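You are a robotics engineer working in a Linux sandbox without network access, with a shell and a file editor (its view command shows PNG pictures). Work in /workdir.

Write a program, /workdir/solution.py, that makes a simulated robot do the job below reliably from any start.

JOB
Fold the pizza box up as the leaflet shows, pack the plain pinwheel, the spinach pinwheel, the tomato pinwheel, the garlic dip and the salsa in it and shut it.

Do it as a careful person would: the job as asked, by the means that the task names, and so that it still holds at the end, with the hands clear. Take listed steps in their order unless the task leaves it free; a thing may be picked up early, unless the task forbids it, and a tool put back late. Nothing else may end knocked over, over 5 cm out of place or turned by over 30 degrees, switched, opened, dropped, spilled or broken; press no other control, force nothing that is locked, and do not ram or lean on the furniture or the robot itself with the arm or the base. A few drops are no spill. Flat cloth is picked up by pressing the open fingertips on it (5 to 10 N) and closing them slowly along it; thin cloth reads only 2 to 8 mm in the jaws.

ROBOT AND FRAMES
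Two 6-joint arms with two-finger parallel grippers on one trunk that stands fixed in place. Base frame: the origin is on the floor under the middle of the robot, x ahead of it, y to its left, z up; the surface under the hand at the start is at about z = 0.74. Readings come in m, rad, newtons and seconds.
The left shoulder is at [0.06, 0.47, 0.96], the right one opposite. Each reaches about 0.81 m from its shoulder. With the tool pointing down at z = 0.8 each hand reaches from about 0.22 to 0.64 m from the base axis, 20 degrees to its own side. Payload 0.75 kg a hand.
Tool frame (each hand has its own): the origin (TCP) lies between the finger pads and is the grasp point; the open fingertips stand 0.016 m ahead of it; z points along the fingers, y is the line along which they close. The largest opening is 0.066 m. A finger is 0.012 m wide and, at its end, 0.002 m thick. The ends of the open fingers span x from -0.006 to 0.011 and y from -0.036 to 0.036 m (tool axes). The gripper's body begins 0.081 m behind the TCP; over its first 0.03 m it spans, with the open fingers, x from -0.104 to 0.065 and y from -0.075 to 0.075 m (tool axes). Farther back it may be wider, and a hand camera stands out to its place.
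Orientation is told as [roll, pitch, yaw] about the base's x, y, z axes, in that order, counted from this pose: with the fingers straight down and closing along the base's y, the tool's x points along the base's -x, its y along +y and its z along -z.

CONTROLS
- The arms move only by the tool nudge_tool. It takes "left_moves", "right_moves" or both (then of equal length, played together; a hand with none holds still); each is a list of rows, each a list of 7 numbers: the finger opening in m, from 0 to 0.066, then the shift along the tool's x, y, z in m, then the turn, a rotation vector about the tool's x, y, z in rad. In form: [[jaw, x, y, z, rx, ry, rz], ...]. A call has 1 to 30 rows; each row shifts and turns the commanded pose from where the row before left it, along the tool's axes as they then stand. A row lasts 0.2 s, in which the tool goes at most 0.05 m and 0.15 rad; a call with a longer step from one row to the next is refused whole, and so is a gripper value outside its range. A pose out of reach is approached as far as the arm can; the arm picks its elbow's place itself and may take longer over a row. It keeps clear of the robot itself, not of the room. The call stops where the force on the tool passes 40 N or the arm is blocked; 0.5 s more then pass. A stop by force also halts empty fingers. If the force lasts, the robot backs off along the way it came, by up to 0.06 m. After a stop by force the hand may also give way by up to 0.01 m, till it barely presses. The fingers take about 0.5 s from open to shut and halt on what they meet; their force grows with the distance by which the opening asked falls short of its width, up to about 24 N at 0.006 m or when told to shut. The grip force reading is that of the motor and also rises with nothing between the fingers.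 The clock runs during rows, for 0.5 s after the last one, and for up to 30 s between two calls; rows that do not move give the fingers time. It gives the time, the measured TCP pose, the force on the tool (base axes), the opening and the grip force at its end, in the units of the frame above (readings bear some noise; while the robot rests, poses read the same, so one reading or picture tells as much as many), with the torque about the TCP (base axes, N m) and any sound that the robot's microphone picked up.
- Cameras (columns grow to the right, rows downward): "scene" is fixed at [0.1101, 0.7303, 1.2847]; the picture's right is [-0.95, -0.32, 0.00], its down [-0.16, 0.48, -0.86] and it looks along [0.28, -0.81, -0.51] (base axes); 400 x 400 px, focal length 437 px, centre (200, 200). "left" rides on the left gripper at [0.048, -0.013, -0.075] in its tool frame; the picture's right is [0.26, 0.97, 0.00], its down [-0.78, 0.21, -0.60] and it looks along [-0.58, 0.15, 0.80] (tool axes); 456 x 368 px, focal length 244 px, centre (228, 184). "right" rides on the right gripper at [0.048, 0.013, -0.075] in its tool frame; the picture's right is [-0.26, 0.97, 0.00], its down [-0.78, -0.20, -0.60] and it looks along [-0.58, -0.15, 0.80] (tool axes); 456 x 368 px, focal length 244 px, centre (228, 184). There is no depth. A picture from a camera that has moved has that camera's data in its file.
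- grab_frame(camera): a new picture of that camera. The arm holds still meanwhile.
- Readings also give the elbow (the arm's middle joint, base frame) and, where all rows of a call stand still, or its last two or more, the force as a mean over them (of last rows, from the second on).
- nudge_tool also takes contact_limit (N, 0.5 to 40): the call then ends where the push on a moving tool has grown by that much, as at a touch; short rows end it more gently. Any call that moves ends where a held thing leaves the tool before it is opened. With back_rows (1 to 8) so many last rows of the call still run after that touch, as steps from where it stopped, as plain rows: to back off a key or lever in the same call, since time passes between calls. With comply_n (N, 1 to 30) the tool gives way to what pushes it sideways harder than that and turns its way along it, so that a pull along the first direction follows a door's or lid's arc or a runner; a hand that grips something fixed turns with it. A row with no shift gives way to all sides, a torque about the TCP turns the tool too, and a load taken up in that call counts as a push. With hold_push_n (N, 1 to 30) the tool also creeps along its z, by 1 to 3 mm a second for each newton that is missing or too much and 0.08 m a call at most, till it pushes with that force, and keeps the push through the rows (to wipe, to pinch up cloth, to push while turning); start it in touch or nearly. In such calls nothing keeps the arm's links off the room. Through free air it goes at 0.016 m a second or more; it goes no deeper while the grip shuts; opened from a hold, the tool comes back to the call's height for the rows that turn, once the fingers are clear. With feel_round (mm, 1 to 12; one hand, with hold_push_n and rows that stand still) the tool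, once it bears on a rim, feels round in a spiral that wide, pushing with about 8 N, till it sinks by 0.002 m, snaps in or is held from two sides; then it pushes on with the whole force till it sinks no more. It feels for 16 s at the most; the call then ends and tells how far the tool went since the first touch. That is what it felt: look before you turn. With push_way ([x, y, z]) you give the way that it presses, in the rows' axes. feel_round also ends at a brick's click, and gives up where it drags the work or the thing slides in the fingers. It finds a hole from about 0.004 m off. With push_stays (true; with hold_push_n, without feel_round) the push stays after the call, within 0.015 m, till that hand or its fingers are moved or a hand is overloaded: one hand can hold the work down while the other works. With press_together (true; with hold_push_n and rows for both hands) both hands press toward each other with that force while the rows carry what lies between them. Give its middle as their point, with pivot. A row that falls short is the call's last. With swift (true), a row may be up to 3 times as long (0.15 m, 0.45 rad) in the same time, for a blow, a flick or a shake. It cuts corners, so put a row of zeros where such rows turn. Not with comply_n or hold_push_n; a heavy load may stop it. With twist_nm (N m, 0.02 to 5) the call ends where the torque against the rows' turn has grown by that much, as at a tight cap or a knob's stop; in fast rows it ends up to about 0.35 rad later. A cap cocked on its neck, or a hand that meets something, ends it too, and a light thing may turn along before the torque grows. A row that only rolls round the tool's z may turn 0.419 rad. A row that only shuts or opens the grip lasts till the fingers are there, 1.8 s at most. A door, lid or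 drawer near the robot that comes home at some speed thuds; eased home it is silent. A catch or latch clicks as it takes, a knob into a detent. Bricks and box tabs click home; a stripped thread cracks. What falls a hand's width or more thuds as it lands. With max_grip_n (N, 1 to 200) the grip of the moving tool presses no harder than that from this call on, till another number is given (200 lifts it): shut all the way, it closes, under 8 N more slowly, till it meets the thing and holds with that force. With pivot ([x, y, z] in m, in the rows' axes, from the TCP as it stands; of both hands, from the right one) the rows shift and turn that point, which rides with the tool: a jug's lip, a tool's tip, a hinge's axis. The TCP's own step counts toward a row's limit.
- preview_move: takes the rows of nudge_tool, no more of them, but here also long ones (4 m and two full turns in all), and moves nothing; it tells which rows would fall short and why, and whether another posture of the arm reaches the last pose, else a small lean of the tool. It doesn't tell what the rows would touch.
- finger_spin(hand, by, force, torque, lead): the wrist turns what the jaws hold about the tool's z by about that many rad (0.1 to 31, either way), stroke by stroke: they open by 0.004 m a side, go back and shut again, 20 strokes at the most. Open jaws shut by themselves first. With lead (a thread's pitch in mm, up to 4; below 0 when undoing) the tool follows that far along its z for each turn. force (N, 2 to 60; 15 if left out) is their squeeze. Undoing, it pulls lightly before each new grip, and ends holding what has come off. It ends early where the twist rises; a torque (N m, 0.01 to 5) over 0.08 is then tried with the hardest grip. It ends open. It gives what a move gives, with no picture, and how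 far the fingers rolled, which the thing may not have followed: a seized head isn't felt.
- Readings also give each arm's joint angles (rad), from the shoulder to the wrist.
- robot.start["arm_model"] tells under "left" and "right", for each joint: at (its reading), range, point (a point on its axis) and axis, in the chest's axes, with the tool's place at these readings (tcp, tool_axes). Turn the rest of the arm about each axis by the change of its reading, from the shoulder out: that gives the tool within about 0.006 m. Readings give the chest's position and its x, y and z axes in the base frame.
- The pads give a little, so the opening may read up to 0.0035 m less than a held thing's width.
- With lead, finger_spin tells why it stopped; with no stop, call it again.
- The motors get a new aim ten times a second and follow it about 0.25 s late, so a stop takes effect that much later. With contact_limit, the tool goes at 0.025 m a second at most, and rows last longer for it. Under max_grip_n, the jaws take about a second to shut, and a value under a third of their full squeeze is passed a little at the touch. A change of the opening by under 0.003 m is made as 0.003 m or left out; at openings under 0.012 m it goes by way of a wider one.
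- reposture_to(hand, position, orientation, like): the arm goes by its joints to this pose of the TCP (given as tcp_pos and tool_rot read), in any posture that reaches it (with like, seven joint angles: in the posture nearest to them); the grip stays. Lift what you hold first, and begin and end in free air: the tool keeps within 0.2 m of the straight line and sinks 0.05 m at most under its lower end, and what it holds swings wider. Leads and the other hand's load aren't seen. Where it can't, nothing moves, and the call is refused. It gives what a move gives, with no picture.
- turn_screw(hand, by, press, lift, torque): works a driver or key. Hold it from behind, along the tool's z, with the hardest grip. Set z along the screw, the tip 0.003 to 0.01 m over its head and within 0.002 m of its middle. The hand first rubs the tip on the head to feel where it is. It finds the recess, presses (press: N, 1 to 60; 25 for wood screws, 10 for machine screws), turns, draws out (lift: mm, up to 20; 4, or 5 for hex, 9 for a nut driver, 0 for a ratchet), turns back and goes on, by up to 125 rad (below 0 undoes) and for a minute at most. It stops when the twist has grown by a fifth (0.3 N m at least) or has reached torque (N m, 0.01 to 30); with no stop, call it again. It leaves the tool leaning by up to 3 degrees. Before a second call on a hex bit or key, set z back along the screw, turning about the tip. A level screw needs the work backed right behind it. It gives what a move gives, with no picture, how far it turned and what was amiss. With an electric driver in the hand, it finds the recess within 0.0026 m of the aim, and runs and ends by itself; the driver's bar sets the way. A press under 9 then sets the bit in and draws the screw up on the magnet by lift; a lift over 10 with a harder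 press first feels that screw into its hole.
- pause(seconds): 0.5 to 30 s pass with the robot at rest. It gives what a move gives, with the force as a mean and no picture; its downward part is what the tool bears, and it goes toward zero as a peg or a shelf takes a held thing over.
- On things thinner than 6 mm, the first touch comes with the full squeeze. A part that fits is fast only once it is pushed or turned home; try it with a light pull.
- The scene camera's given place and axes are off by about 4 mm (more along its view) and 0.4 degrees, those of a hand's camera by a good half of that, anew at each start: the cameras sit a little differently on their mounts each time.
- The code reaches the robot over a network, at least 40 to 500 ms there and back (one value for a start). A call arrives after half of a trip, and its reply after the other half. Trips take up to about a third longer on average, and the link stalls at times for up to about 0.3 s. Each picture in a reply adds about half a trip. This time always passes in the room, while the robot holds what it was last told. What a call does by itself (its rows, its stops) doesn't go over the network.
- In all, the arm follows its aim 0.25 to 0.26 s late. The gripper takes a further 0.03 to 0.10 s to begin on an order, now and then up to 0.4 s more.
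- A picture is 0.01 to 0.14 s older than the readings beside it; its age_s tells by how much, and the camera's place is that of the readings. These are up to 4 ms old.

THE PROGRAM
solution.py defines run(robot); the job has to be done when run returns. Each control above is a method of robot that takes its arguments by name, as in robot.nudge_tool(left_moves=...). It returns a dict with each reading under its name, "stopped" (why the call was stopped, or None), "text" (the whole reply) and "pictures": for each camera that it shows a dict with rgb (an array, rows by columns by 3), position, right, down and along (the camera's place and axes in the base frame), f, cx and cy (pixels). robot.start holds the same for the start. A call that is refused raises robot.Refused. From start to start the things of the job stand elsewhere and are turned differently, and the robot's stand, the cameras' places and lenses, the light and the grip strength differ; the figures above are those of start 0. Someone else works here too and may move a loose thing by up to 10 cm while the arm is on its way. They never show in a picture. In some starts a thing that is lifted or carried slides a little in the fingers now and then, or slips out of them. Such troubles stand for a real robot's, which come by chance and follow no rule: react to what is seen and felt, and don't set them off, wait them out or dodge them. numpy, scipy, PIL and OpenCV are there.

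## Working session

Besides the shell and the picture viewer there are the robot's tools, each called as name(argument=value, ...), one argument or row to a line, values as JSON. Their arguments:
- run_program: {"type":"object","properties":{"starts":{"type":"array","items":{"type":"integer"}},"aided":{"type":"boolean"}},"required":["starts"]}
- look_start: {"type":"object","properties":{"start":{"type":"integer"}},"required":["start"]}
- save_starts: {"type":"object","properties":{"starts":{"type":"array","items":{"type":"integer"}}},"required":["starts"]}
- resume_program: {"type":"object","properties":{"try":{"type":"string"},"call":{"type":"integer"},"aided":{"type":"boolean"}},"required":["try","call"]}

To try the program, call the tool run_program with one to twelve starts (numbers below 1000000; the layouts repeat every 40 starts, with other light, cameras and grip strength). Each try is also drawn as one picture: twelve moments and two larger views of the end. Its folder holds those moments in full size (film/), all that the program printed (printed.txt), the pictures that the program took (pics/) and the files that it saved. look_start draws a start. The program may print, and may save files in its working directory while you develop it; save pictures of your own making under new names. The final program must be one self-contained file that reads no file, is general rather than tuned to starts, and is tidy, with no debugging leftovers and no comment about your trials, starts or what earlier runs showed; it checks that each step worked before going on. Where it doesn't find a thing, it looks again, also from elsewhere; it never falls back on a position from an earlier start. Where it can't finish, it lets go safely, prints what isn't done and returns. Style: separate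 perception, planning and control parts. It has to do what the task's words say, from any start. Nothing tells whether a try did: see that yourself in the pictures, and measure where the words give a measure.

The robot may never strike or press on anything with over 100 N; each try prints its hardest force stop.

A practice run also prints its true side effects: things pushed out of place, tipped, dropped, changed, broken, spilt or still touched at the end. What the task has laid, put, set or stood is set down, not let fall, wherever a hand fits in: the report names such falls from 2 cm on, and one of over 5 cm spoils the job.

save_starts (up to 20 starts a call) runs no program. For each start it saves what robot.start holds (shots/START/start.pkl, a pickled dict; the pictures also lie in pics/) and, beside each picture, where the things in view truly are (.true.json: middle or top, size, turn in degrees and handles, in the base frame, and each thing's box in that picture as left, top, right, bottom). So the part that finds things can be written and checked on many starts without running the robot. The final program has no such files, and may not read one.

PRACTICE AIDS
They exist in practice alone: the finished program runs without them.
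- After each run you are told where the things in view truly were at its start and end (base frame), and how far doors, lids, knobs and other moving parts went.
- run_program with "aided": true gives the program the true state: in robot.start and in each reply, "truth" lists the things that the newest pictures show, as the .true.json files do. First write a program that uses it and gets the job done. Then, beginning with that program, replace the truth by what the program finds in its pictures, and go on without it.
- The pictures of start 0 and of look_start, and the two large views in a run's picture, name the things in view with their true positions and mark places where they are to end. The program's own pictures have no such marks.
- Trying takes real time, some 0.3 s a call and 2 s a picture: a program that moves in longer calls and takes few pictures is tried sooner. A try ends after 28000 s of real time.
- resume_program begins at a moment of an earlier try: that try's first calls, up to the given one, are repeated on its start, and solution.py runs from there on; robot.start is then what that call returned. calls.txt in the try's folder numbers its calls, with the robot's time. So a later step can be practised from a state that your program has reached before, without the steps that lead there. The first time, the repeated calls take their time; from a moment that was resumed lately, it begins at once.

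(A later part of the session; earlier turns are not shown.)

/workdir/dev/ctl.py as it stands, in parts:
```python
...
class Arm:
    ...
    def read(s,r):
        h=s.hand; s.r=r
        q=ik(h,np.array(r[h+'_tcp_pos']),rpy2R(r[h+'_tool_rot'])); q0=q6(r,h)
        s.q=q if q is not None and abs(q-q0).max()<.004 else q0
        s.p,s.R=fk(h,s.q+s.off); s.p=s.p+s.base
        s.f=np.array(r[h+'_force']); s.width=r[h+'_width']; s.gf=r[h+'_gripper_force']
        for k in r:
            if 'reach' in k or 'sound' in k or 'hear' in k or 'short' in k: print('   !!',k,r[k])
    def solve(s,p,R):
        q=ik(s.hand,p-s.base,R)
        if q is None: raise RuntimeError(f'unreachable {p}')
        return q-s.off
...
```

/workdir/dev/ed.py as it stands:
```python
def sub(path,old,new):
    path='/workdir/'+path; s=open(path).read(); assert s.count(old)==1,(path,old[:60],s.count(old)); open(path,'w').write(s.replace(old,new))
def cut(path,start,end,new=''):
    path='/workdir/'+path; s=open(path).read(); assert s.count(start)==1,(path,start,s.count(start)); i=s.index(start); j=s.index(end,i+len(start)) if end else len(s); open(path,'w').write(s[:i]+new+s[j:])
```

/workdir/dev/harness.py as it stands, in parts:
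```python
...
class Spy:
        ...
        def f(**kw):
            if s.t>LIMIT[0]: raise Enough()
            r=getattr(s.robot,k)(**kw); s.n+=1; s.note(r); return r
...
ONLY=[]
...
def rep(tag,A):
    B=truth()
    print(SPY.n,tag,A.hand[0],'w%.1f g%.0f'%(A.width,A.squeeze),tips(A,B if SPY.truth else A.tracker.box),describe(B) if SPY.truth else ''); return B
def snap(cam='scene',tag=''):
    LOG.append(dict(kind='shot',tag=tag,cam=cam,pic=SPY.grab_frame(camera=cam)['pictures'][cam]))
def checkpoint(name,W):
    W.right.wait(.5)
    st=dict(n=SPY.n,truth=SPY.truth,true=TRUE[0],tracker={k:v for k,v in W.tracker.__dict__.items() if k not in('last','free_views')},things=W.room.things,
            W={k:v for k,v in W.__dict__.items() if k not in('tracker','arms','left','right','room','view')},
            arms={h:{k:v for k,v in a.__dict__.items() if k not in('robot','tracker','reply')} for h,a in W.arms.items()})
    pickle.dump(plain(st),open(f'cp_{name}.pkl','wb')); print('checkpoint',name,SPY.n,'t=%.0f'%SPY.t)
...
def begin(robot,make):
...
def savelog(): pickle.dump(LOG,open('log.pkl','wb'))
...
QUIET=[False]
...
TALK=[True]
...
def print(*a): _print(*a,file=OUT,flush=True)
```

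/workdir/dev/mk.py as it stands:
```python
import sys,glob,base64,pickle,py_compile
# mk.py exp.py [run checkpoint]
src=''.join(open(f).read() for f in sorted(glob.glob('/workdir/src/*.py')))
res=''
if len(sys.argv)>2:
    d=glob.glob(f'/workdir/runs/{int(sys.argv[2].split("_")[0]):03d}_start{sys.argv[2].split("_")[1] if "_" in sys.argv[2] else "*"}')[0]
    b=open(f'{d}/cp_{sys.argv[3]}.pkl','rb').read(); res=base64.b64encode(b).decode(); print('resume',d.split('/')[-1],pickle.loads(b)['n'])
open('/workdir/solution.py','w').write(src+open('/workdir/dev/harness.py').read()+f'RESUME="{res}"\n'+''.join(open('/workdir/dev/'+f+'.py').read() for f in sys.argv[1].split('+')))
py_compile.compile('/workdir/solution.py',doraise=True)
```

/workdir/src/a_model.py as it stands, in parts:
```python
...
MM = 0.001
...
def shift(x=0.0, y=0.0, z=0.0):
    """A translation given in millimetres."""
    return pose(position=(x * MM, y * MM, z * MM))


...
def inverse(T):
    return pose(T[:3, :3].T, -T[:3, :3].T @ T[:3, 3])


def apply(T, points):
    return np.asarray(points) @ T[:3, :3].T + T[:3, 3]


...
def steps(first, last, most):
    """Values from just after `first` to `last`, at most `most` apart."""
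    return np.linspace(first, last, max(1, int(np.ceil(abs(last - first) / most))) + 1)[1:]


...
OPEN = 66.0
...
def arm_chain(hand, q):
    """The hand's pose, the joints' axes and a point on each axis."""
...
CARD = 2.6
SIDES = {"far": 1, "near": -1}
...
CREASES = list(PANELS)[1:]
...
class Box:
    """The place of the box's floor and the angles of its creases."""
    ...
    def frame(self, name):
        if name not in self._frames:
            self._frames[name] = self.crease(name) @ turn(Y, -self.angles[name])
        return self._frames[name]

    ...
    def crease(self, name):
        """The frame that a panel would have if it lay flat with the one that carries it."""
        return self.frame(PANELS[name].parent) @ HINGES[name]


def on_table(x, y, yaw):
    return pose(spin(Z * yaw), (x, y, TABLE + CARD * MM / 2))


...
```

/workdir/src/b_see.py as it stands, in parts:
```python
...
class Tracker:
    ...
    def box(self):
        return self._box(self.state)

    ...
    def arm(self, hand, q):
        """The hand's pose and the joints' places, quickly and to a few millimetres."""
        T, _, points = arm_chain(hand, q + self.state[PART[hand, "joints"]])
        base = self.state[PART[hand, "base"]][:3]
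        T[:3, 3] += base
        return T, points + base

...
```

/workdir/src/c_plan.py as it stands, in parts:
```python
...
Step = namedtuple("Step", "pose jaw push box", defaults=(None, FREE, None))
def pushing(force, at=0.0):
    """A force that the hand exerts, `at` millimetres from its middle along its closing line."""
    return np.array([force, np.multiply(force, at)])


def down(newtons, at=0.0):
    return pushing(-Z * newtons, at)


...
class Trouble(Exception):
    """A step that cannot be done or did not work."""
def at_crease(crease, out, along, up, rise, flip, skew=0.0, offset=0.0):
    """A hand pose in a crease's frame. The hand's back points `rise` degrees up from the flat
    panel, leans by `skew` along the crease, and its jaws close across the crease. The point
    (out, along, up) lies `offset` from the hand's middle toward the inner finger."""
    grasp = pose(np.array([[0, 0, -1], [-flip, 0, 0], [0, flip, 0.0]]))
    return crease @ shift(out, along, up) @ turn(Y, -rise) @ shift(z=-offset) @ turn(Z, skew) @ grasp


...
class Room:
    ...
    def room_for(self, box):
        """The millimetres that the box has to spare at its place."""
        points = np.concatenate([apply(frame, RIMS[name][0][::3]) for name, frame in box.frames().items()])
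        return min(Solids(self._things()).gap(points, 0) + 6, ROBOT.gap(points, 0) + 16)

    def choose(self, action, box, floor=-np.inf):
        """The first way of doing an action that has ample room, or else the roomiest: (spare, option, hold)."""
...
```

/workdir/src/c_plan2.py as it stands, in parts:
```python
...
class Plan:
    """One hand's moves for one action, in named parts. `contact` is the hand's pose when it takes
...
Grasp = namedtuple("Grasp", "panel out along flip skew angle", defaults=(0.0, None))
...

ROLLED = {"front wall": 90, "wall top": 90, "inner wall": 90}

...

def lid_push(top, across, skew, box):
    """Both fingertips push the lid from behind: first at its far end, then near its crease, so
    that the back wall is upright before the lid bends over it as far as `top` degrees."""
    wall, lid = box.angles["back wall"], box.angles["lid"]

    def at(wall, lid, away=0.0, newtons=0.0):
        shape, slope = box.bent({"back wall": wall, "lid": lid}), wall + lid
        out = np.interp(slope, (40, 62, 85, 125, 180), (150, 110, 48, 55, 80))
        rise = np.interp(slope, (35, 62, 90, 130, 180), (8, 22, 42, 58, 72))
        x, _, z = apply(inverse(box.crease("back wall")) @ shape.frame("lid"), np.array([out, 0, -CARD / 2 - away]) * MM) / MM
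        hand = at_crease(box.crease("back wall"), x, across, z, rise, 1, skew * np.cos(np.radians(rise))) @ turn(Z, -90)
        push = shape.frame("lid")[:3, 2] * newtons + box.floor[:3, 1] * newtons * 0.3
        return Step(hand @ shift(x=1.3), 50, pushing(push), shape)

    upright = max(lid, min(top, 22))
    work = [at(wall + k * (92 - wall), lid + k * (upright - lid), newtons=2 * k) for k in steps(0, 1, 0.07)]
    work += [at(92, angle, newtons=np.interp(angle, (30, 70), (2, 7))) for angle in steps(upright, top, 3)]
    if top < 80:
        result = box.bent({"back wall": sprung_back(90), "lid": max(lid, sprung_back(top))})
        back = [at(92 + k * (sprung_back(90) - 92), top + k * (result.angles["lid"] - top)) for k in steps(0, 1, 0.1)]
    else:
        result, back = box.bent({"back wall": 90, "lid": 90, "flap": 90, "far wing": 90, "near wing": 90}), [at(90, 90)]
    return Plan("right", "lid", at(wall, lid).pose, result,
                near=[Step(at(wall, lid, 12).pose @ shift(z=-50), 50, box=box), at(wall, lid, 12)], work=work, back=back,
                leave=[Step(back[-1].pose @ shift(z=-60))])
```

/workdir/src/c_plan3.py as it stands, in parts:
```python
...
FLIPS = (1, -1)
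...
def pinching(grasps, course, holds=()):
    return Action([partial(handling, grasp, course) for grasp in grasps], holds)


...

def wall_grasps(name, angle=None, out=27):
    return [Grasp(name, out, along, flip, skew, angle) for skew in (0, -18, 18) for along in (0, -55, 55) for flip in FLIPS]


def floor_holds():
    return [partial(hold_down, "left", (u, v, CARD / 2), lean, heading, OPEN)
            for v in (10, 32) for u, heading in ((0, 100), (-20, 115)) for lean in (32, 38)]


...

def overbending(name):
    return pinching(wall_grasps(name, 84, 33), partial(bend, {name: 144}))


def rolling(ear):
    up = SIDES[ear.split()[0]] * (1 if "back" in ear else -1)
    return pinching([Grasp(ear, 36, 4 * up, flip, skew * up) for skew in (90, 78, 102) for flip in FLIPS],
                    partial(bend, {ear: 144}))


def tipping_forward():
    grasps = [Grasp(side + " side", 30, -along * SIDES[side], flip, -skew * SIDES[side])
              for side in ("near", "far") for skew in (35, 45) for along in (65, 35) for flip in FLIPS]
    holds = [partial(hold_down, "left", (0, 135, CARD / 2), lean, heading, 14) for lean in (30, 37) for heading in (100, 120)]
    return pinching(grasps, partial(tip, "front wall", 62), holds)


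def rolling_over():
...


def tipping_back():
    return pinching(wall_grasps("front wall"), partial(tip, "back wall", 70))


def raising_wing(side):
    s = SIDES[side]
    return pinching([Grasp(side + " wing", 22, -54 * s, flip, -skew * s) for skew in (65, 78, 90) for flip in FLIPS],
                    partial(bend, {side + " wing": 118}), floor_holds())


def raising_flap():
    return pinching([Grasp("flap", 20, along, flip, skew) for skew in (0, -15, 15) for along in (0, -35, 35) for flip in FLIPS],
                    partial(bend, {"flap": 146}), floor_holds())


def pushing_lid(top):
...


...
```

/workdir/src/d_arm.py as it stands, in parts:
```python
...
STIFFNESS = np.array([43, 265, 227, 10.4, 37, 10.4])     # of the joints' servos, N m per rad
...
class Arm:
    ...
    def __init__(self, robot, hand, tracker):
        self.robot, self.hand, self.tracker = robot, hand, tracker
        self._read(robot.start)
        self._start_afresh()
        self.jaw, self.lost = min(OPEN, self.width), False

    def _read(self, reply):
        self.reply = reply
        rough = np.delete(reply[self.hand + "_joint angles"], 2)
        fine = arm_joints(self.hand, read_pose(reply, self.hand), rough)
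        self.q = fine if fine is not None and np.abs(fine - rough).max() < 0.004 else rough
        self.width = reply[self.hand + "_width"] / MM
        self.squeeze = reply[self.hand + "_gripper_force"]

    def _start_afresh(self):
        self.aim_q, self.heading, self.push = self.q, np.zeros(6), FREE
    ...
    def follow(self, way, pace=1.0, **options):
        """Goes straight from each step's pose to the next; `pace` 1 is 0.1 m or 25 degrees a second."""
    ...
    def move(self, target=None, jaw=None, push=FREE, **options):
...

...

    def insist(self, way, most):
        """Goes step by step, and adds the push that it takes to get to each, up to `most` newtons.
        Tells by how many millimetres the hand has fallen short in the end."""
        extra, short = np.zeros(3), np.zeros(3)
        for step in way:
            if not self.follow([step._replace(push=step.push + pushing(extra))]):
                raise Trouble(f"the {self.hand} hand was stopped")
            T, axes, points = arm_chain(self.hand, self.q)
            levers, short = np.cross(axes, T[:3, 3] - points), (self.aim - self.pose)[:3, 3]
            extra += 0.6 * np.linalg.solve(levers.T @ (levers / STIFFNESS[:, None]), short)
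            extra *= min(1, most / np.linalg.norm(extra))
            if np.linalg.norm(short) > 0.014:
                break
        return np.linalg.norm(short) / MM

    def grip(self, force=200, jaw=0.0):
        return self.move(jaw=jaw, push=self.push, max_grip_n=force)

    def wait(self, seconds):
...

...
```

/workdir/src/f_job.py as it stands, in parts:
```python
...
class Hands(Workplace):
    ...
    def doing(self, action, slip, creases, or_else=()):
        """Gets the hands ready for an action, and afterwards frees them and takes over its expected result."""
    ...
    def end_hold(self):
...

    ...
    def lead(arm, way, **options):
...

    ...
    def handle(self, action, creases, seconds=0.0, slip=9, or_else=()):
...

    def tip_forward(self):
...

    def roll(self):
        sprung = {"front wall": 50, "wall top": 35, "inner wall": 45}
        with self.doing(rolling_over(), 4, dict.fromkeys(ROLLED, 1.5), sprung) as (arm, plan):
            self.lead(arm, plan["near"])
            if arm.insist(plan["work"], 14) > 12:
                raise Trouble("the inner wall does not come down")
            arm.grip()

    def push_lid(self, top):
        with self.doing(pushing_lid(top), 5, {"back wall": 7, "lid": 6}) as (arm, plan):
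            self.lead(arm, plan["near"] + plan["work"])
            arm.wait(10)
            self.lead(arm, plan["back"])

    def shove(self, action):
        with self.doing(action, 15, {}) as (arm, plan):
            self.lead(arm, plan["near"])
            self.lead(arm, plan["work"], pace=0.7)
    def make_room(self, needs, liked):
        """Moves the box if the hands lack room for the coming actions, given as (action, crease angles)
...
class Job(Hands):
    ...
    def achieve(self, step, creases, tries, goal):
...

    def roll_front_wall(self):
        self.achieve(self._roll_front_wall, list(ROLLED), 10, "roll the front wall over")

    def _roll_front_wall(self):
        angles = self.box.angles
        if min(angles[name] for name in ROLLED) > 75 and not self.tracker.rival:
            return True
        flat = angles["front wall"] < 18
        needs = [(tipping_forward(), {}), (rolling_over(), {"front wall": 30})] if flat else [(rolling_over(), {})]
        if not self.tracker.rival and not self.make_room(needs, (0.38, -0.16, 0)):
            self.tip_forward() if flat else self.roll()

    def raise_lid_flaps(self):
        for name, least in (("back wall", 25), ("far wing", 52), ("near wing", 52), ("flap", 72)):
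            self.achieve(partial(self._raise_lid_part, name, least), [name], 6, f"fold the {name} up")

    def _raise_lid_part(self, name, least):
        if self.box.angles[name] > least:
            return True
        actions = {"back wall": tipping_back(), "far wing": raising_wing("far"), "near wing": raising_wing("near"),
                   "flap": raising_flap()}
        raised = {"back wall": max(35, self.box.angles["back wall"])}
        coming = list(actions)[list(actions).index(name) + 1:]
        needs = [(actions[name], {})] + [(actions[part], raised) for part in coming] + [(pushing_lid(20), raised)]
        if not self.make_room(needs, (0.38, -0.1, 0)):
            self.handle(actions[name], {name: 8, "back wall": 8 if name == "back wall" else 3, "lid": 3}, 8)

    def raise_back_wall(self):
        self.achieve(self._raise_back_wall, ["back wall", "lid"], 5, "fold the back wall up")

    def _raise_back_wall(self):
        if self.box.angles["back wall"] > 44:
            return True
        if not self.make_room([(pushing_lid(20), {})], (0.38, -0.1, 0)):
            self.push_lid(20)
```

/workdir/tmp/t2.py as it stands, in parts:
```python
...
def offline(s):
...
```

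```bash
cd /workdir && cat > tmp/e.py <<'EOF'
exec(open('/workdir/dev/ed.py').read())
cut('src/c_plan2.py','ROLLED = {','def lid_push','''ROLLED = {"front wall": 90, "wall top": 81, "inner wall": 99}


def roll_over(along, flip, skew, box):
    """One finger pushes the front wall up and the inner wall over and down, while the other one
    comes to lie outside the front wall; both then squeeze the tabs along the floor into their slots.
    On the way down the front wall is drawn back a little, or it would wedge the ears."""
    crease, (wall0, top0, inner0) = box.crease("front wall"), (box.angles[name] for name in ROLLED)
    curl0 = top0 + inner0

    def place(x, z, rise, jaw, lean, push):
        return Step(at_crease(crease, x, along, z, rise, flip, lean, offset=jaw / 2), jaw, push)

    def at(wall, curl, out=37.0, away=0.0):
        bent = max(inner0 + min(13, (curl - curl0) / 2), curl - 95)
        shape = box.bent({"front wall": wall, "wall top": curl - bent, "inner wall": bent})
        inner, heading = inverse(crease) @ shape.frame("inner wall"), wall + curl
        x, _, z = apply(inner, np.array([out, 0, -CARD / 2 - away - np.interp(heading, (90, 150), (7, 1))]) * MM) / MM
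        rise = np.interp(heading, (60, 140, 180, 205, 230), (48, 55, 65, 78, 90))
        behind = np.interp(heading, (120, 190, 220), (14, 7, 2.5)) + 49 * np.cos(np.radians(wall))
        jaw = np.clip((behind - x) / np.sin(np.radians(rise)), 4, OPEN)
        newtons = 0 if away else min(2.5 * (wall - wall0) / max(92 - wall0, 1) + 0.2 * (curl - curl0), 7)
        level = np.interp(heading, (200, 225), (1, 0))
        return place(x, z, rise, jaw, skew * np.interp(heading, (60, 200), (0.3, 1)),
                     pushing(crease[:3, :3] @ inner[:3, 2] * newtons * [level, level, 1], flip * jaw / 2 * level))

    def stand(curl):
        return np.interp(curl, (55, 80, 105, 125), (92 if inner0 < 15 else 87, 86, 86, 89))

    bow = max(20, curl0 + 10)
    rising = [at(wall0 + k * (stand(bow) - wall0), curl0 + k * (bow - curl0)) for k in steps(0, 1, 0.1)]
    curling = [at(stand(curl), curl) for curl in steps(bow, 135, 8)]
    sinking = [place(-36, z, 90, 38, skew, down(newtons, flip * 19)) for z, newtons in ((14, 5), (7, 4), (3.5, 4))]
    shut = [place(2 - jaw, 3.5, 90, jaw, skew, down(2, flip * jaw / 2)) for jaw in steps(38, 9, 4)]
    return Plan("left", "inner wall", at(wall0, curl0).pose, box.bent(ROLLED),
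                near=[at(wall0, curl0, 80, 12), at(wall0, curl0, 48, 12), at(wall0, curl0, 37, 4)] + rising,
                work=curling, sink=sinking, shut=shut,
                leave=[Step(shut[-1].pose), Step(shut[-1].pose, 30), Step(shut[-1].pose @ shift(z=-75))])


''')
cut('src/d_arm.py','    def insist(self','    def grip(self','''    def insist(self, way, most):
        """Goes step by step, and adds the push that it takes to get to each, up to `most` newtons."""
        extra = np.zeros(3)
        for step in way:
            if not self.follow([step._replace(push=step.push + pushing(extra))]):
                raise Trouble(f"the {self.hand} hand was stopped")
            T, axes, points = arm_chain(self.hand, self.q)
            levers, short = np.cross(axes, T[:3, 3] - points), (self.aim - self.pose)[:3, 3]
            extra += 0.6 * np.linalg.solve(levers.T @ (levers / STIFFNESS[:, None]), short)
            extra *= min(1, most / np.linalg.norm(extra))

''')
sub('src/d_arm.py','''        self.robot, self.hand, self.tracker = robot, hand, tracker
''','''        self.robot, self.hand, self.tracker, self.clicks = robot, hand, tracker, 0
''')
sub('src/d_arm.py','''        self.squeeze = reply[self.hand + "_gripper_force"]
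''','''        self.squeeze = reply[self.hand + "_gripper_force"]
        self.clicks += str(reply.get("heard")).count("click")
''')
cut('src/f_job.py','    def roll(self):','    def push_lid','''    def roll(self):
        """True if the tabs are heard to click home."""
        sprung = {"front wall": 50, "wall top": 55, "inner wall": 45}
        with self.doing(rolling_over(), 4, {"front wall": 1.5}, sprung) as (arm, plan):
            arm.clicks = 0
            self.lead(arm, plan["near"])
            arm.insist(plan["work"], 8)
            for step in plan["sink"] + plan["shut"]:
                self.lead(arm, [step])
            arm.grip()
            if arm.width > 11:
                raise Trouble("the inner wall does not go home")
        if arm.clicks:
            self.tracker.rival = {}
        return arm.clicks > 0

''')
cut('src/f_job.py','    def roll_front_wall','    def raise_back_wall','''    def roll_front_wall(self):
        self.achieve(self._roll_front_wall, ["front wall", "inner wall"], 8, "roll the front wall over")

    def _roll_front_wall(self):
        angles = self.box.angles
        if self.tracker.rival:
            return False
        if angles["front wall"] > 84 and angles["wall top"] + angles["inner wall"] > 170:
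            return True
        flat = angles["front wall"] < 18
        needs = [(tipping_forward(), {}), (rolling_over(), {"front wall": 30})] if flat else [(rolling_over(), {})]
        if not self.make_room(needs, (0.38, -0.15, 0)):
            return self.tip_forward() if flat else self.roll()

    def raise_lid_flaps(self):
        for name, least in (("back wall", 25), ("far wing", 79), ("near wing", 79), ("flap", 76)):
            self.achieve(partial(self._raise_lid_part, name, least), [name], 7, f"fold the {name} up")

    def _raise_lid_part(self, name, least):
        angles = self.box.angles
        if angles[name] > least:
            return True
        raised = {"back wall": 35} if angles["back wall"] <= 25 else {}
        needs = [] if not raised else [(tipping_back(), {})]
        for wing in (side + " wing" for side in SIDES):
            if angles[wing] < 45:
                needs += [(raising_wing(wing), raised), (overbending(wing), {**raised, wing: 60})]
            elif angles[wing] <= 79:
                needs += [(overbending(wing), raised)]
        needs += [(raising_flap(), raised), (pushing_lid(20), raised)]
        if not self.make_room(needs, (0.38, -0.1, 0)):
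            self.handle(needs[0][0], {name: 8, "back wall": 8 if raised else 3, "lid": 3},
                        1 if "wing" in name and angles[name] < 45 else 10)

''')
cut('src/c_plan3.py','def overbending','def rolling(','''def overbending(name):
    if "wing" in name:
        return pinching(wall_grasps(name, 84, 25, 30), partial(bend, {name: 148}), floor_holds())
    return pinching(wall_grasps(name, 84, 33), partial(bend, {name: 144}))


''')
sub('src/c_plan3.py','''def wall_grasps(name, angle=None, out=27):
    return [Grasp(name, out, along, flip, skew, angle) for skew in (0, -18, 18) for along in (0, -55, 55) for flip in FLIPS]''',
'''def wall_grasps(name, angle=None, out=27, aside=55):
    return [Grasp(name, out, along, flip, skew, angle) for skew in (0, -18, 18) for along in (0, -aside, aside) for flip in FLIPS]''')
cut('src/c_plan3.py','def raising_wing','def raising_flap','''def raising_wing(wing):
    s = SIDES[wing.split()[0]]
    return pinching([Grasp(wing, 22, -54 * s, flip, -skew * s) for skew in (65, 78, 90) for flip in FLIPS],
                    partial(bend, {wing: 118}), floor_holds())


''')
EOF
python3 tmp/e.py && cat > tmp/t9.py <<'EOF'
exec(open('/workdir/tmp/t2.py').read().split("if __name__")[0])
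tr,room=offline(4)
F={'far side':89,'near side':89,'far front ear':90,'near front ear':90,**ROLLED,'far back ear':84,'near back ear':84}
for x,y,yaw in ((.38,-.1,0),(.38,-.16,0),(.35,-.1,0),(.41,-.1,0),(.38,-.1,15),(.38,-.1,-15)):
    B=Box(on_table(x,y,np.radians(yaw)),{**{n:0 for n in CREASES},**F}); R={'back wall':35}; Wn={**R,'far wing':85,'near wing':85}
    L=[('tb',tipping_back(),{})]+[(w[0]+k,f(w),{**R,w:a}) for w in('far wing','near wing') for k,f,a in(('1',raising_wing,0),('2',overbending,60))]+[('fl',raising_flap(),Wn),('p20',pushing_lid(20),{**Wn,'flap':85}),('p84',pushing_lid(84),{**Wn,'flap':85,'back wall':50,'lid':5})]
    print(x,y,yaw,' '.join('%s=%.0f'%(k,room.choose(a,B.bent(an))[0]) for k,a,an in L),'room %.0f'%room.room_for(B))
EOF
python3 tmp/t9.py
```

```text
0.38 -0.1 0 tb=14 f1=14 f2=-1 n1=14 n2=-1 fl=14 p20=14 p84=14 room 87
0.38 -0.16 0 tb=14 f1=14 f2=-1 n1=14 n2=-1 fl=14 p20=14 p84=14 room 87
0.35 -0.1 0 tb=14 f1=14 f2=-1 n1=3 n2=-1 fl=14 p20=14 p84=14 room 60
0.41 -0.1 0 tb=14 f1=14 f2=-1 n1=14 n2=-1 fl=14 p20=14 p84=14 room 116
0.38 -0.1 15 tb=14 f1=14 f2=-1 n1=14 n2=-1 fl=10 p20=14 p84=13 room 93
0.38 -0.1 -15 tb=14 f1=14 f2=-1 n1=-42 n2=-1 fl=8 p20=-2 p84=14 room 25
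```

```bash
cd /workdir && sed -i 's/wall_grasps(name, 84, 25, 30), partial(bend, {name: 148})/wall_grasps(name, 84, 26, 30), partial(bend, {name: 147})/' src/c_plan3.py && python3 tmp/t9.py | head -2 && cat > dev/h5.py <<'EOF'
def run(robot):
    W=begin(robot,Job); QUIET[0]=True; TALK[0]=False; LIMIT[0]=1500
    def stage(name,f,*a):
        f(*a); snap(); rep('DONE '+name,W.right); checkpoint(name,W)
    try:
        stage('s',W.survey); stage('a',W.raise_sides); stage('b',W.turn_ears_in,'front')
        TALK[0]=True; ONLY[:]=["FW","WT","IW","FS","FFE"]
        stage('c',W.roll_front_wall)
        QUIET[0]=False; ONLY[:]=["FBE","NBE","BW","L","FWi","NWi","FL"]
        stage('d',W.turn_ears_in,'back'); stage('e',W.raise_lid_flaps); stage('f',W.raise_back_wall)
        with W.doing(pushing_lid(84),5,{"back wall":7,"lid":6}) as (A,plan):
            W.lead(A,plan['near']); w=plan['work']
            for k in range(0,len(w),4): W.lead(A,w[k:k+4]); k>14 and snap()
            W.end_hold(); snap(); rep('free',A)
            for n in (5,10,18): A.move(plan['back'][0].pose,push=down(n)); rep('press %d'%n,A)
            A.wait(8); snap()
        snap(); rep('end',A)
    except (Trouble,Enough) as t: print('TROUBLE',repr(t))
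    finally: savelog()
EOF
python3 dev/mk.py h5
```

```text
0.38 -0.1 0 tb=14 f1=14 f2=14 n1=14 n2=14 fl=14 p20=14 p84=14 room 87
0.38 -0.16 0 tb=14 f1=14 f2=14 n1=14 n2=14 fl=14 p20=14 p84=14 room 87
```

run_program(
  starts=[0,1,2,3],
  aided=true,
)

```text
start 0: the program ran to its end; ended at 818 s after 362 calls; force stops 1, the hardest at 40 N; side effects: none; picture: runs/050_start0/film.png
truly, at the start (base frame, m): pizza box middle [0.331, -0.102, 0.741], turned -175.0 degrees; plain pinwheel middle [0.568, 0.243, 0.754], turned -93.0 degrees; pizza box inside top [0.331, -0.103, 0.743], turned -175.0 degrees; spinach pinwheel middle [0.483, 0.247, 0.754], turned -23.0 degrees; tomato pinwheel middle [0.399, 0.252, 0.754], turned 47.0 degrees; garlic dip middle [0.524, 0.163, 0.754], turned 87.0 degrees; salsa middle [0.434, 0.168, 0.754], turned 87.0 degrees; pizza box front wall middle [0.321, 0.024, 0.741], turned to -0.0 degrees (shut 90.0, open 0.0); pizza box right side middle [0.211, -0.111, 0.741], turned to 0.0 degrees (shut 90.0, open 0.0); pizza box right front ear middle [0.2, 0.016, 0.741], turned to -0.0 degrees (shut 90.0, open 0.0); pizza box wall top middle [0.319, 0.052, 0.741], turned to -0.0 degrees (shut 90.0, open 0.0); pizza box inner wall middle [0.317, 0.079, 0.741], turned to 0.0 degrees (shut 90.0, open 0.0); pizza box left side middle [0.452, -0.092, 0.741], turned to 0.0 degrees (shut 90.0, open 0.0); pizza box left front ear middle [0.442, 0.035, 0.741], turned to -0.0 degrees (shut 90.0, open 0.0); pizza box back wall middle [0.341, -0.228, 0.741], turned to -0.0 degrees (shut 90.0, open 0.0); pizza box right back ear middle [0.221, -0.237, 0.741], turned to 0.0 degrees (shut 90.0, open 0.0)
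truly, at the end (base frame, m): pizza box middle [0.404, -0.225, 0.742], turned -178.0 degrees; plain pinwheel middle [0.569, 0.244, 0.754], turned -93.0 degrees; pizza box inside top [0.404, -0.227, 0.743], turned -178.0 degrees; spinach pinwheel middle [0.484, 0.249, 0.754], turned -23.0 degrees; tomato pinwheel middle [0.399, 0.253, 0.754], turned 47.0 degrees; garlic dip middle [0.524, 0.164, 0.754], turned 87.0 degrees; salsa middle [0.434, 0.169, 0.754], turned 87.0 degrees; pizza box inner wall middle [0.399, -0.091, 0.801], turned to 31.3 degrees (shut 90.0, open 0.0); pizza box wall top middle [0.399, -0.084, 0.775], turned to 39.7 degrees (shut 90.0, open 0.0); pizza box right front ear middle [0.33, -0.125, 0.769], turned to 80.6 degrees (shut 90.0, open 0.0); pizza box front wall middle [0.4, -0.104, 0.757], turned to 37.6 degrees (shut 90.0, open 0.0); pizza box left front ear middle [0.471, -0.118, 0.769], turned to 78.3 degrees (shut 90.0, open 0.0); pizza box right side middle [0.305, -0.229, 0.766], turned to 84.2 degrees (shut 90.0, open 0.0); pizza box left side middle [0.503, -0.221, 0.766], turned to 83.9 degrees (shut 90.0, open 0.0); pizza box right back ear middle [0.308, -0.354, 0.766], turned to -2.7 degrees (shut 90.0, open 0.0); pizza box back wall middle [0.409, -0.351, 0.741], turned to -0.0 degrees (shut 90.0, open 0.0)
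truly, parts that move: pizza box front wall turns from 90 (shut) to 0 (open) degrees: -0 at the start, -0 to 93.4 on the way, 37.6 at the end; pizza box right side turns from 90 (shut) to 0 (open) degrees: 0 at the start, -0.1 to 141.5 on the way, 84.2 at the end; pizza box right front ear turns from 90 (shut) to 0 (open) degrees: -0 at the start, -11.5 to 141.9 on the way, 80.6 at the end; pizza box wall top turns from 90 (shut) to 0 (open) degrees: -0 at the start, -0 to 74.3 on the way, 39.7 at the end; pizza box inner wall turns from 90 (shut) to 0 (open) degrees: 0 at the start, 0 to 59 on the way, 31.3 at the end; pizza box left side turns from 90 (shut) to 0 (open) degrees: 0 at the start, -0.1 to 142.5 on the way, 83.9 at the end; pizza box left front ear turns from 90 (shut) to 0 (open) degrees: -0 at the start, -13.7 to 137.2 on the way, 78.3 at the end; pizza box back wall turns from 90 (shut) to 0 (open) degrees: -0 at the start, -2.9 to 0.8 on the way, -0 at the end

start 1: the program ran to its end; ended at 963 s after 396 calls; force stops 0; side effects: none; picture: runs/050_start1/film.png
truly, at the start (base frame, m): pizza box middle [0.378, -0.132, 0.741], turned 179.0 degrees; plain pinwheel middle [0.497, 0.265, 0.754], turned -84.0 degrees; pizza box inside top [0.378, -0.134, 0.743], turned 179.0 degrees; spinach pinwheel middle [0.413, 0.257, 0.754], turned -14.0 degrees; tomato pinwheel middle [0.328, 0.249, 0.754], turned 56.0 degrees; garlic dip middle [0.466, 0.18, 0.754], turned 96.0 degrees; salsa middle [0.376, 0.171, 0.754], turned 96.0 degrees; pizza box front wall middle [0.381, -0.006, 0.741], turned to -0.0 degrees (shut 90.0, open 0.0); pizza box wall top middle [0.381, 0.022, 0.741], turned to -0.0 degrees (shut 90.0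, open 0.0); pizza box inner wall middle [0.382, 0.05, 0.741], turned to 0.0 degrees (shut 90.0, open 0.0); pizza box right front ear middle [0.26, -0.002, 0.741], turned to -0.0 degrees (shut 90.0, open 0.0); pizza box right side middle [0.257, -0.129, 0.741], turned to 0.0 degrees (shut 90.0, open 0.0); pizza box left front ear middle [0.502, -0.007, 0.741], turned to -0.0 degrees (shut 90.0, open 0.0); small orange t-shirt middle [0.422, 0.468, 0.772], its own corners (two of the hem, then the upper outer ends) [[0.501, 0.473, 0.741], [0.429, 0.465, 0.741], [0.372, 0.567, 0.741], [0.477, 0.392, 0.741]], the middle of its top edge [0.338, 0.491, 0.745], 20% lying open; black serving tray middle [0.417, 0.216, 0.746], turned 96.0 degrees; pizza box left side middle [0.499, -0.135, 0.741], turned to 0.0 degrees (shut 90.0, open 0.0)
truly, at the end (base frame, m): pizza box middle [0.379, -0.149, 0.742], turned 174.0 degrees; plain pinwheel middle [0.497, 0.265, 0.754], turned -84.0 degrees; pizza box inside top [0.379, -0.15, 0.743], turned 174.0 degrees; spinach pinwheel middle [0.413, 0.257, 0.754], turned -14.0 degrees; tomato pinwheel middle [0.328, 0.249, 0.754], turned 56.0 degrees; garlic dip middle [0.466, 0.18, 0.754], turned 96.0 degrees; salsa middle [0.376, 0.171, 0.754], turned 96.0 degrees; pizza box inner wall middle [0.39, -0.037, 0.8], turned to 69.5 degrees (shut 90.0, open 0.0); pizza box wall top middle [0.392, -0.017, 0.784], turned to 24.8 degrees (shut 90.0, open 0.0); pizza box right front ear middle [0.318, -0.04, 0.77], turned to 81.5 degrees (shut 90.0, open 0.0); pizza box front wall middle [0.39, -0.033, 0.761], turned to 52.9 degrees (shut 90.0, open 0.0); pizza box left front ear middle [0.459, -0.054, 0.769], turned to 83.0 degrees (shut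 90.0, open 0.0); pizza box right side middle [0.279, -0.139, 0.766], turned to 82.1 degrees (shut 90.0, open 0.0); pizza box left side middle [0.477, -0.159, 0.766], turned to 84.1 degrees (shut 90.0, open 0.0); pizza box left back ear middle [0.466, -0.284, 0.766], turned to -2.5 degrees (shut 90.0, open 0.0); pizza box back wall middle [0.366, -0.274, 0.741], turned to -0.0 degrees (shut 90.0, open 0.0)
truly, parts that move: pizza box front wall turns from 90 (shut) to 0 (open) degrees: -0 at the start, -0 to 93.6 on the way, 52.9 at the end; pizza box wall top turns from 90 (shut) to 0 (open) degrees: -0 at the start, -0 to 51.3 on the way, 24.8 at the end; pizza box inner wall turns from 90 (shut) to 0 (open) degrees: 0 at the start, 0 to 117.6 on the way, 69.5 at the end; pizza box right front ear turns from 90 (shut) to 0 (open) degrees: -0 at the start, -6.9 to 141.8 on the way, 81.5 at the end; pizza box right side turns from 90 (shut) to 0 (open) degrees: 0 at the start, -0.1 to 139.3 on the way, 82.1 at the end; pizza box left front ear turns from 90 (shut) to 0 (open) degrees: -0 at the start, -13.1 to 141 on the way, 83 at the end; pizza box left side turns from 90 (shut) to 0 (open) degrees: 0 at the start, -0.1 to 142.2 on the way, 84.1 at the end; pizza box back wall turns from 90 (shut) to 0 (open) degrees: -0 at the start, -9.5 to 0.9 on the way, -0 at the end

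start 2: the program ran to its end; ended at 1069 s after 493 calls; force stops 0; side effects: none; picture: runs/050_start2/film.png
truly, at the start (base frame, m): pizza box middle [0.357, -0.082, 0.741], turned -173.0 degrees; plain pinwheel middle [0.402, 0.22, 0.754], turned 67.0 degrees; pizza box inside top [0.358, -0.084, 0.743], turned -173.0 degrees; spinach pinwheel middle [0.48, 0.187, 0.754], turned 137.0 degrees; tomato pinwheel middle [0.559, 0.154, 0.754], turned -153.0 degrees; garlic dip middle [0.47, 0.28, 0.754], turned -113.0 degrees; salsa middle [0.553, 0.246, 0.754], turned -113.0 degrees; pizza box front wall middle [0.342, 0.043, 0.741], turned to -0.0 degrees (shut 90.0, open 0.0); pizza box right side middle [0.237, -0.097, 0.741], turned to 0.0 degrees (shut 90.0, open 0.0); pizza box wall top middle [0.339, 0.071, 0.741], turned to -0.0 degrees (shut 90.0, open 0.0); pizza box left side middle [0.478, -0.068, 0.741], turned to 0.0 degrees (shut 90.0, open 0.0); small orange t-shirt middle [0.422, 0.468, 0.772], its own corners (two of the hem, then the upper outer ends) [[0.501, 0.473, 0.741], [0.429, 0.465, 0.741], [0.373, 0.567, 0.741], [0.477, 0.391, 0.741]], the middle of its top edge [0.338, 0.491, 0.745], 20% lying open; pizza box inner wall middle [0.336, 0.098, 0.741], turned to 0.0 degrees (shut 90.0, open 0.0); black serving tray middle [0.496, 0.225, 0.746], turned -113.0 degrees; pizza box back wall middle [0.372, -0.208, 0.741], turned to -0.0 degrees (shut 90.0, open 0.0); pizza box left front ear middle [0.462, 0.059, 0.741], turned to -0.0 degrees (shut 90.0, open 0.0)
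truly, at the end (base frame, m): pizza box middle [0.398, -0.136, 0.742], turned -180.0 degrees; plain pinwheel middle [0.402, 0.22, 0.754], turned 67.0 degrees; pizza box inside top [0.398, -0.138, 0.743], turned -180.0 degrees; spinach pinwheel middle [0.48, 0.187, 0.754], turned 137.0 degrees; tomato pinwheel middle [0.559, 0.154, 0.754], turned -153.0 degrees; garlic dip middle [0.47, 0.28, 0.754], turned -113.0 degrees; salsa middle [0.553, 0.246, 0.754], turned -113.0 degrees; pizza box right front ear middle [0.326, -0.032, 0.769], turned to 76.6 degrees (shut 90.0, open 0.0); pizza box inner wall middle [0.397, 0.011, 0.8], turned to 18.3 degrees (shut 90.0, open 0.0); pizza box wall top middle [0.397, 0.007, 0.773], turned to 29.1 degrees (shut 90.0, open 0.0); pizza box front wall middle [0.397, -0.014, 0.756], turned to 35.6 degrees (shut 90.0, open 0.0); pizza box right side middle [0.298, -0.137, 0.766], turned to 83.1 degrees (shut 90.0, open 0.0); pizza box left front ear middle [0.468, -0.032, 0.769], turned to 78.4 degrees (shut 90.0, open 0.0); pizza box left side middle [0.497, -0.135, 0.766], turned to 84.5 degrees (shut 90.0, open 0.0); pizza box right back ear middle [0.298, -0.262, 0.766], turned to -2.6 degrees (shut 90.0, open 0.0); pizza box back wall middle [0.399, -0.262, 0.742], turned to -0.1 degrees (shut 90.0, open 0.0)
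truly, parts that move: pizza box front wall turns from 90 (shut) to 0 (open) degrees: -0 at the start, -0 to 93.4 on the way, 35.6 at the end; pizza box right side turns from 90 (shut) to 0 (open) degrees: 0 at the start, -0.5 to 140.8 on the way, 83.1 at the end; pizza box wall top turns from 90 (shut) to 0 (open) degrees: -0 at the start, -0.3 to 62.3 on the way, 29.1 at the end; pizza box left side turns from 90 (shut) to 0 (open) degrees: 0 at the start, -1.2 to 142.9 on the way, 84.5 at the end; pizza box inner wall turns from 90 (shut) to 0 (open) degrees: 0 at the start, 0 to 43.5 on the way, 18.3 at the end; pizza box back wall turns from 90 (shut) to 0 (open) degrees: -0 at the start, -3 to 0.5 on the way, -0.1 at the end; pizza box left front ear turns from 90 (shut) to 0 (open) degrees: -0 at the start, -14.5 to 137.8 on the way, 78.4 at the end; pizza box right back ear turns from 90 (shut) to 0 (open) degrees: 0 at the start, -12.4 to 47.2 on the way, -2.6 at the end

start 3: the program ran to its end; ended at 774 s after 257 calls; force stops 0; side effects: none; picture: runs/050_start3/film.png
truly, at the start (base frame, m): pizza box middle [0.381, -0.163, 0.741], turned -169.0 degrees; plain pinwheel middle [0.525, 0.194, 0.754], turned -84.0 degrees; pizza box inside top [0.382, -0.165, 0.743], turned -169.0 degrees; spinach pinwheel middle [0.44, 0.184, 0.754], turned -14.0 degrees; tomato pinwheel middle [0.356, 0.175, 0.754], turned 56.0 degrees; garlic dip middle [0.494, 0.108, 0.754], turned 96.0 degrees; salsa middle [0.404, 0.098, 0.754], turned 96.0 degrees; black serving tray middle [0.445, 0.144, 0.746], turned 96.0 degrees; pizza box front wall middle [0.357, -0.039, 0.741], turned to -0.0 degrees (shut 90.0, open 0.0); pizza box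 left side middle [0.5, -0.139, 0.741], turned to 0.0 degrees (shut 90.0, open 0.0); pizza box wall top middle [0.352, -0.012, 0.741], turned to -0.0 degrees (shut 90.0, open 0.0); pizza box left front ear middle [0.475, -0.014, 0.741], turned to -0.0 degrees (shut 90.0, open 0.0); pizza box inner wall middle [0.346, 0.015, 0.741], turned to 0.0 degrees (shut 90.0, open 0.0); pizza box back wall middle [0.406, -0.287, 0.741], turned to -0.0 degrees (shut 90.0, open 0.0); pizza box left back ear middle [0.525, -0.263, 0.741], turned to 0.0 degrees (shut 90.0, open 0.0); small orange t-shirt middle [0.422, 0.418, 0.772], its own corners (two of the hem, then the upper outer ends) [[0.501, 0.423, 0.741], [0.429, 0.415, 0.741], [0.373, 0.517, 0.741], [0.477, 0.341, 0.741]], the middle of its top edge [0.338, 0.441, 0.745], 20% lying open
truly, at the end (base frame, m): pizza box middle [0.333, -0.157, 0.742], turned 180.0 degrees; plain pinwheel middle [0.525, 0.199, 0.754], turned -86.0 degrees; pizza box inside top [0.333, -0.158, 0.743], turned 180.0 degrees; spinach pinwheel middle [0.44, 0.191, 0.754], turned -16.0 degrees; tomato pinwheel middle [0.356, 0.183, 0.754], turned 55.0 degrees; garlic dip middle [0.492, 0.113, 0.754], turned 95.0 degrees; salsa middle [0.359, 0.102, 0.754], turned 96.0 degrees; pizza box right side middle [0.233, -0.156, 0.766], turned to 80.8 degrees (shut 90.0, open 0.0); pizza box left side middle [0.432, -0.157, 0.766], turned to 84.7 degrees (shut 90.0, open 0.0); pizza box right front ear middle [0.262, -0.054, 0.77], turned to 80.7 degrees (shut 90.0, open 0.0); pizza box left front ear middle [0.404, -0.053, 0.769], turned to 79.4 degrees (shut 90.0, open 0.0); pizza box back wall middle [0.333, -0.283, 0.741], turned to -0.0 degrees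 (shut 90.0, open 0.0); pizza box front wall middle [0.334, -0.034, 0.755], turned to 32.6 degrees (shut 90.0, open 0.0); pizza box wall top middle [0.334, -0.011, 0.77], turned to 0.3 degrees (shut 90.0, open 0.0); pizza box left back ear middle [0.433, -0.283, 0.766], turned to -2.5 degrees (shut 90.0, open 0.0); pizza box inner wall middle [0.334, 0.012, 0.785], turned to 0.3 degrees (shut 90.0, open 0.0)
truly, parts that move: pizza box front wall turns from 90 (shut) to 0 (open) degrees: -0 at the start, -0 to 62.3 on the way, 32.6 at the end; pizza box left side turns from 90 (shut) to 0 (open) degrees: 0 at the start, -0.1 to 143.6 on the way, 84.7 at the end; pizza box wall top turns from 90 (shut) to 0 (open) degrees: -0 at the start, -0 to 0.6 on the way, 0.3 at the end; pizza box left front ear turns from 90 (shut) to 0 (open) degrees: -0 at the start, -16.8 to 139.9 on the way, 79.4 at the end; pizza box inner wall turns from 90 (shut) to 0 (open) degrees: 0 at the start, 0 to 0.4 on the way, 0.3 at the end; pizza box back wall turns from 90 (shut) to 0 (open) degrees: -0 at the start, -2.9 to 0.7 on the way, -0 at the end; pizza box left back ear turns from 90 (shut) to 0 (open) degrees: 0 at the start, -18.7 to 46.6 on the way, -2.5 at the end; pizza box right side turns from 90 (shut) to 0 (open) degrees: 0 at the start, -0.2 to 142.5 on the way, 80.8 at the end
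```

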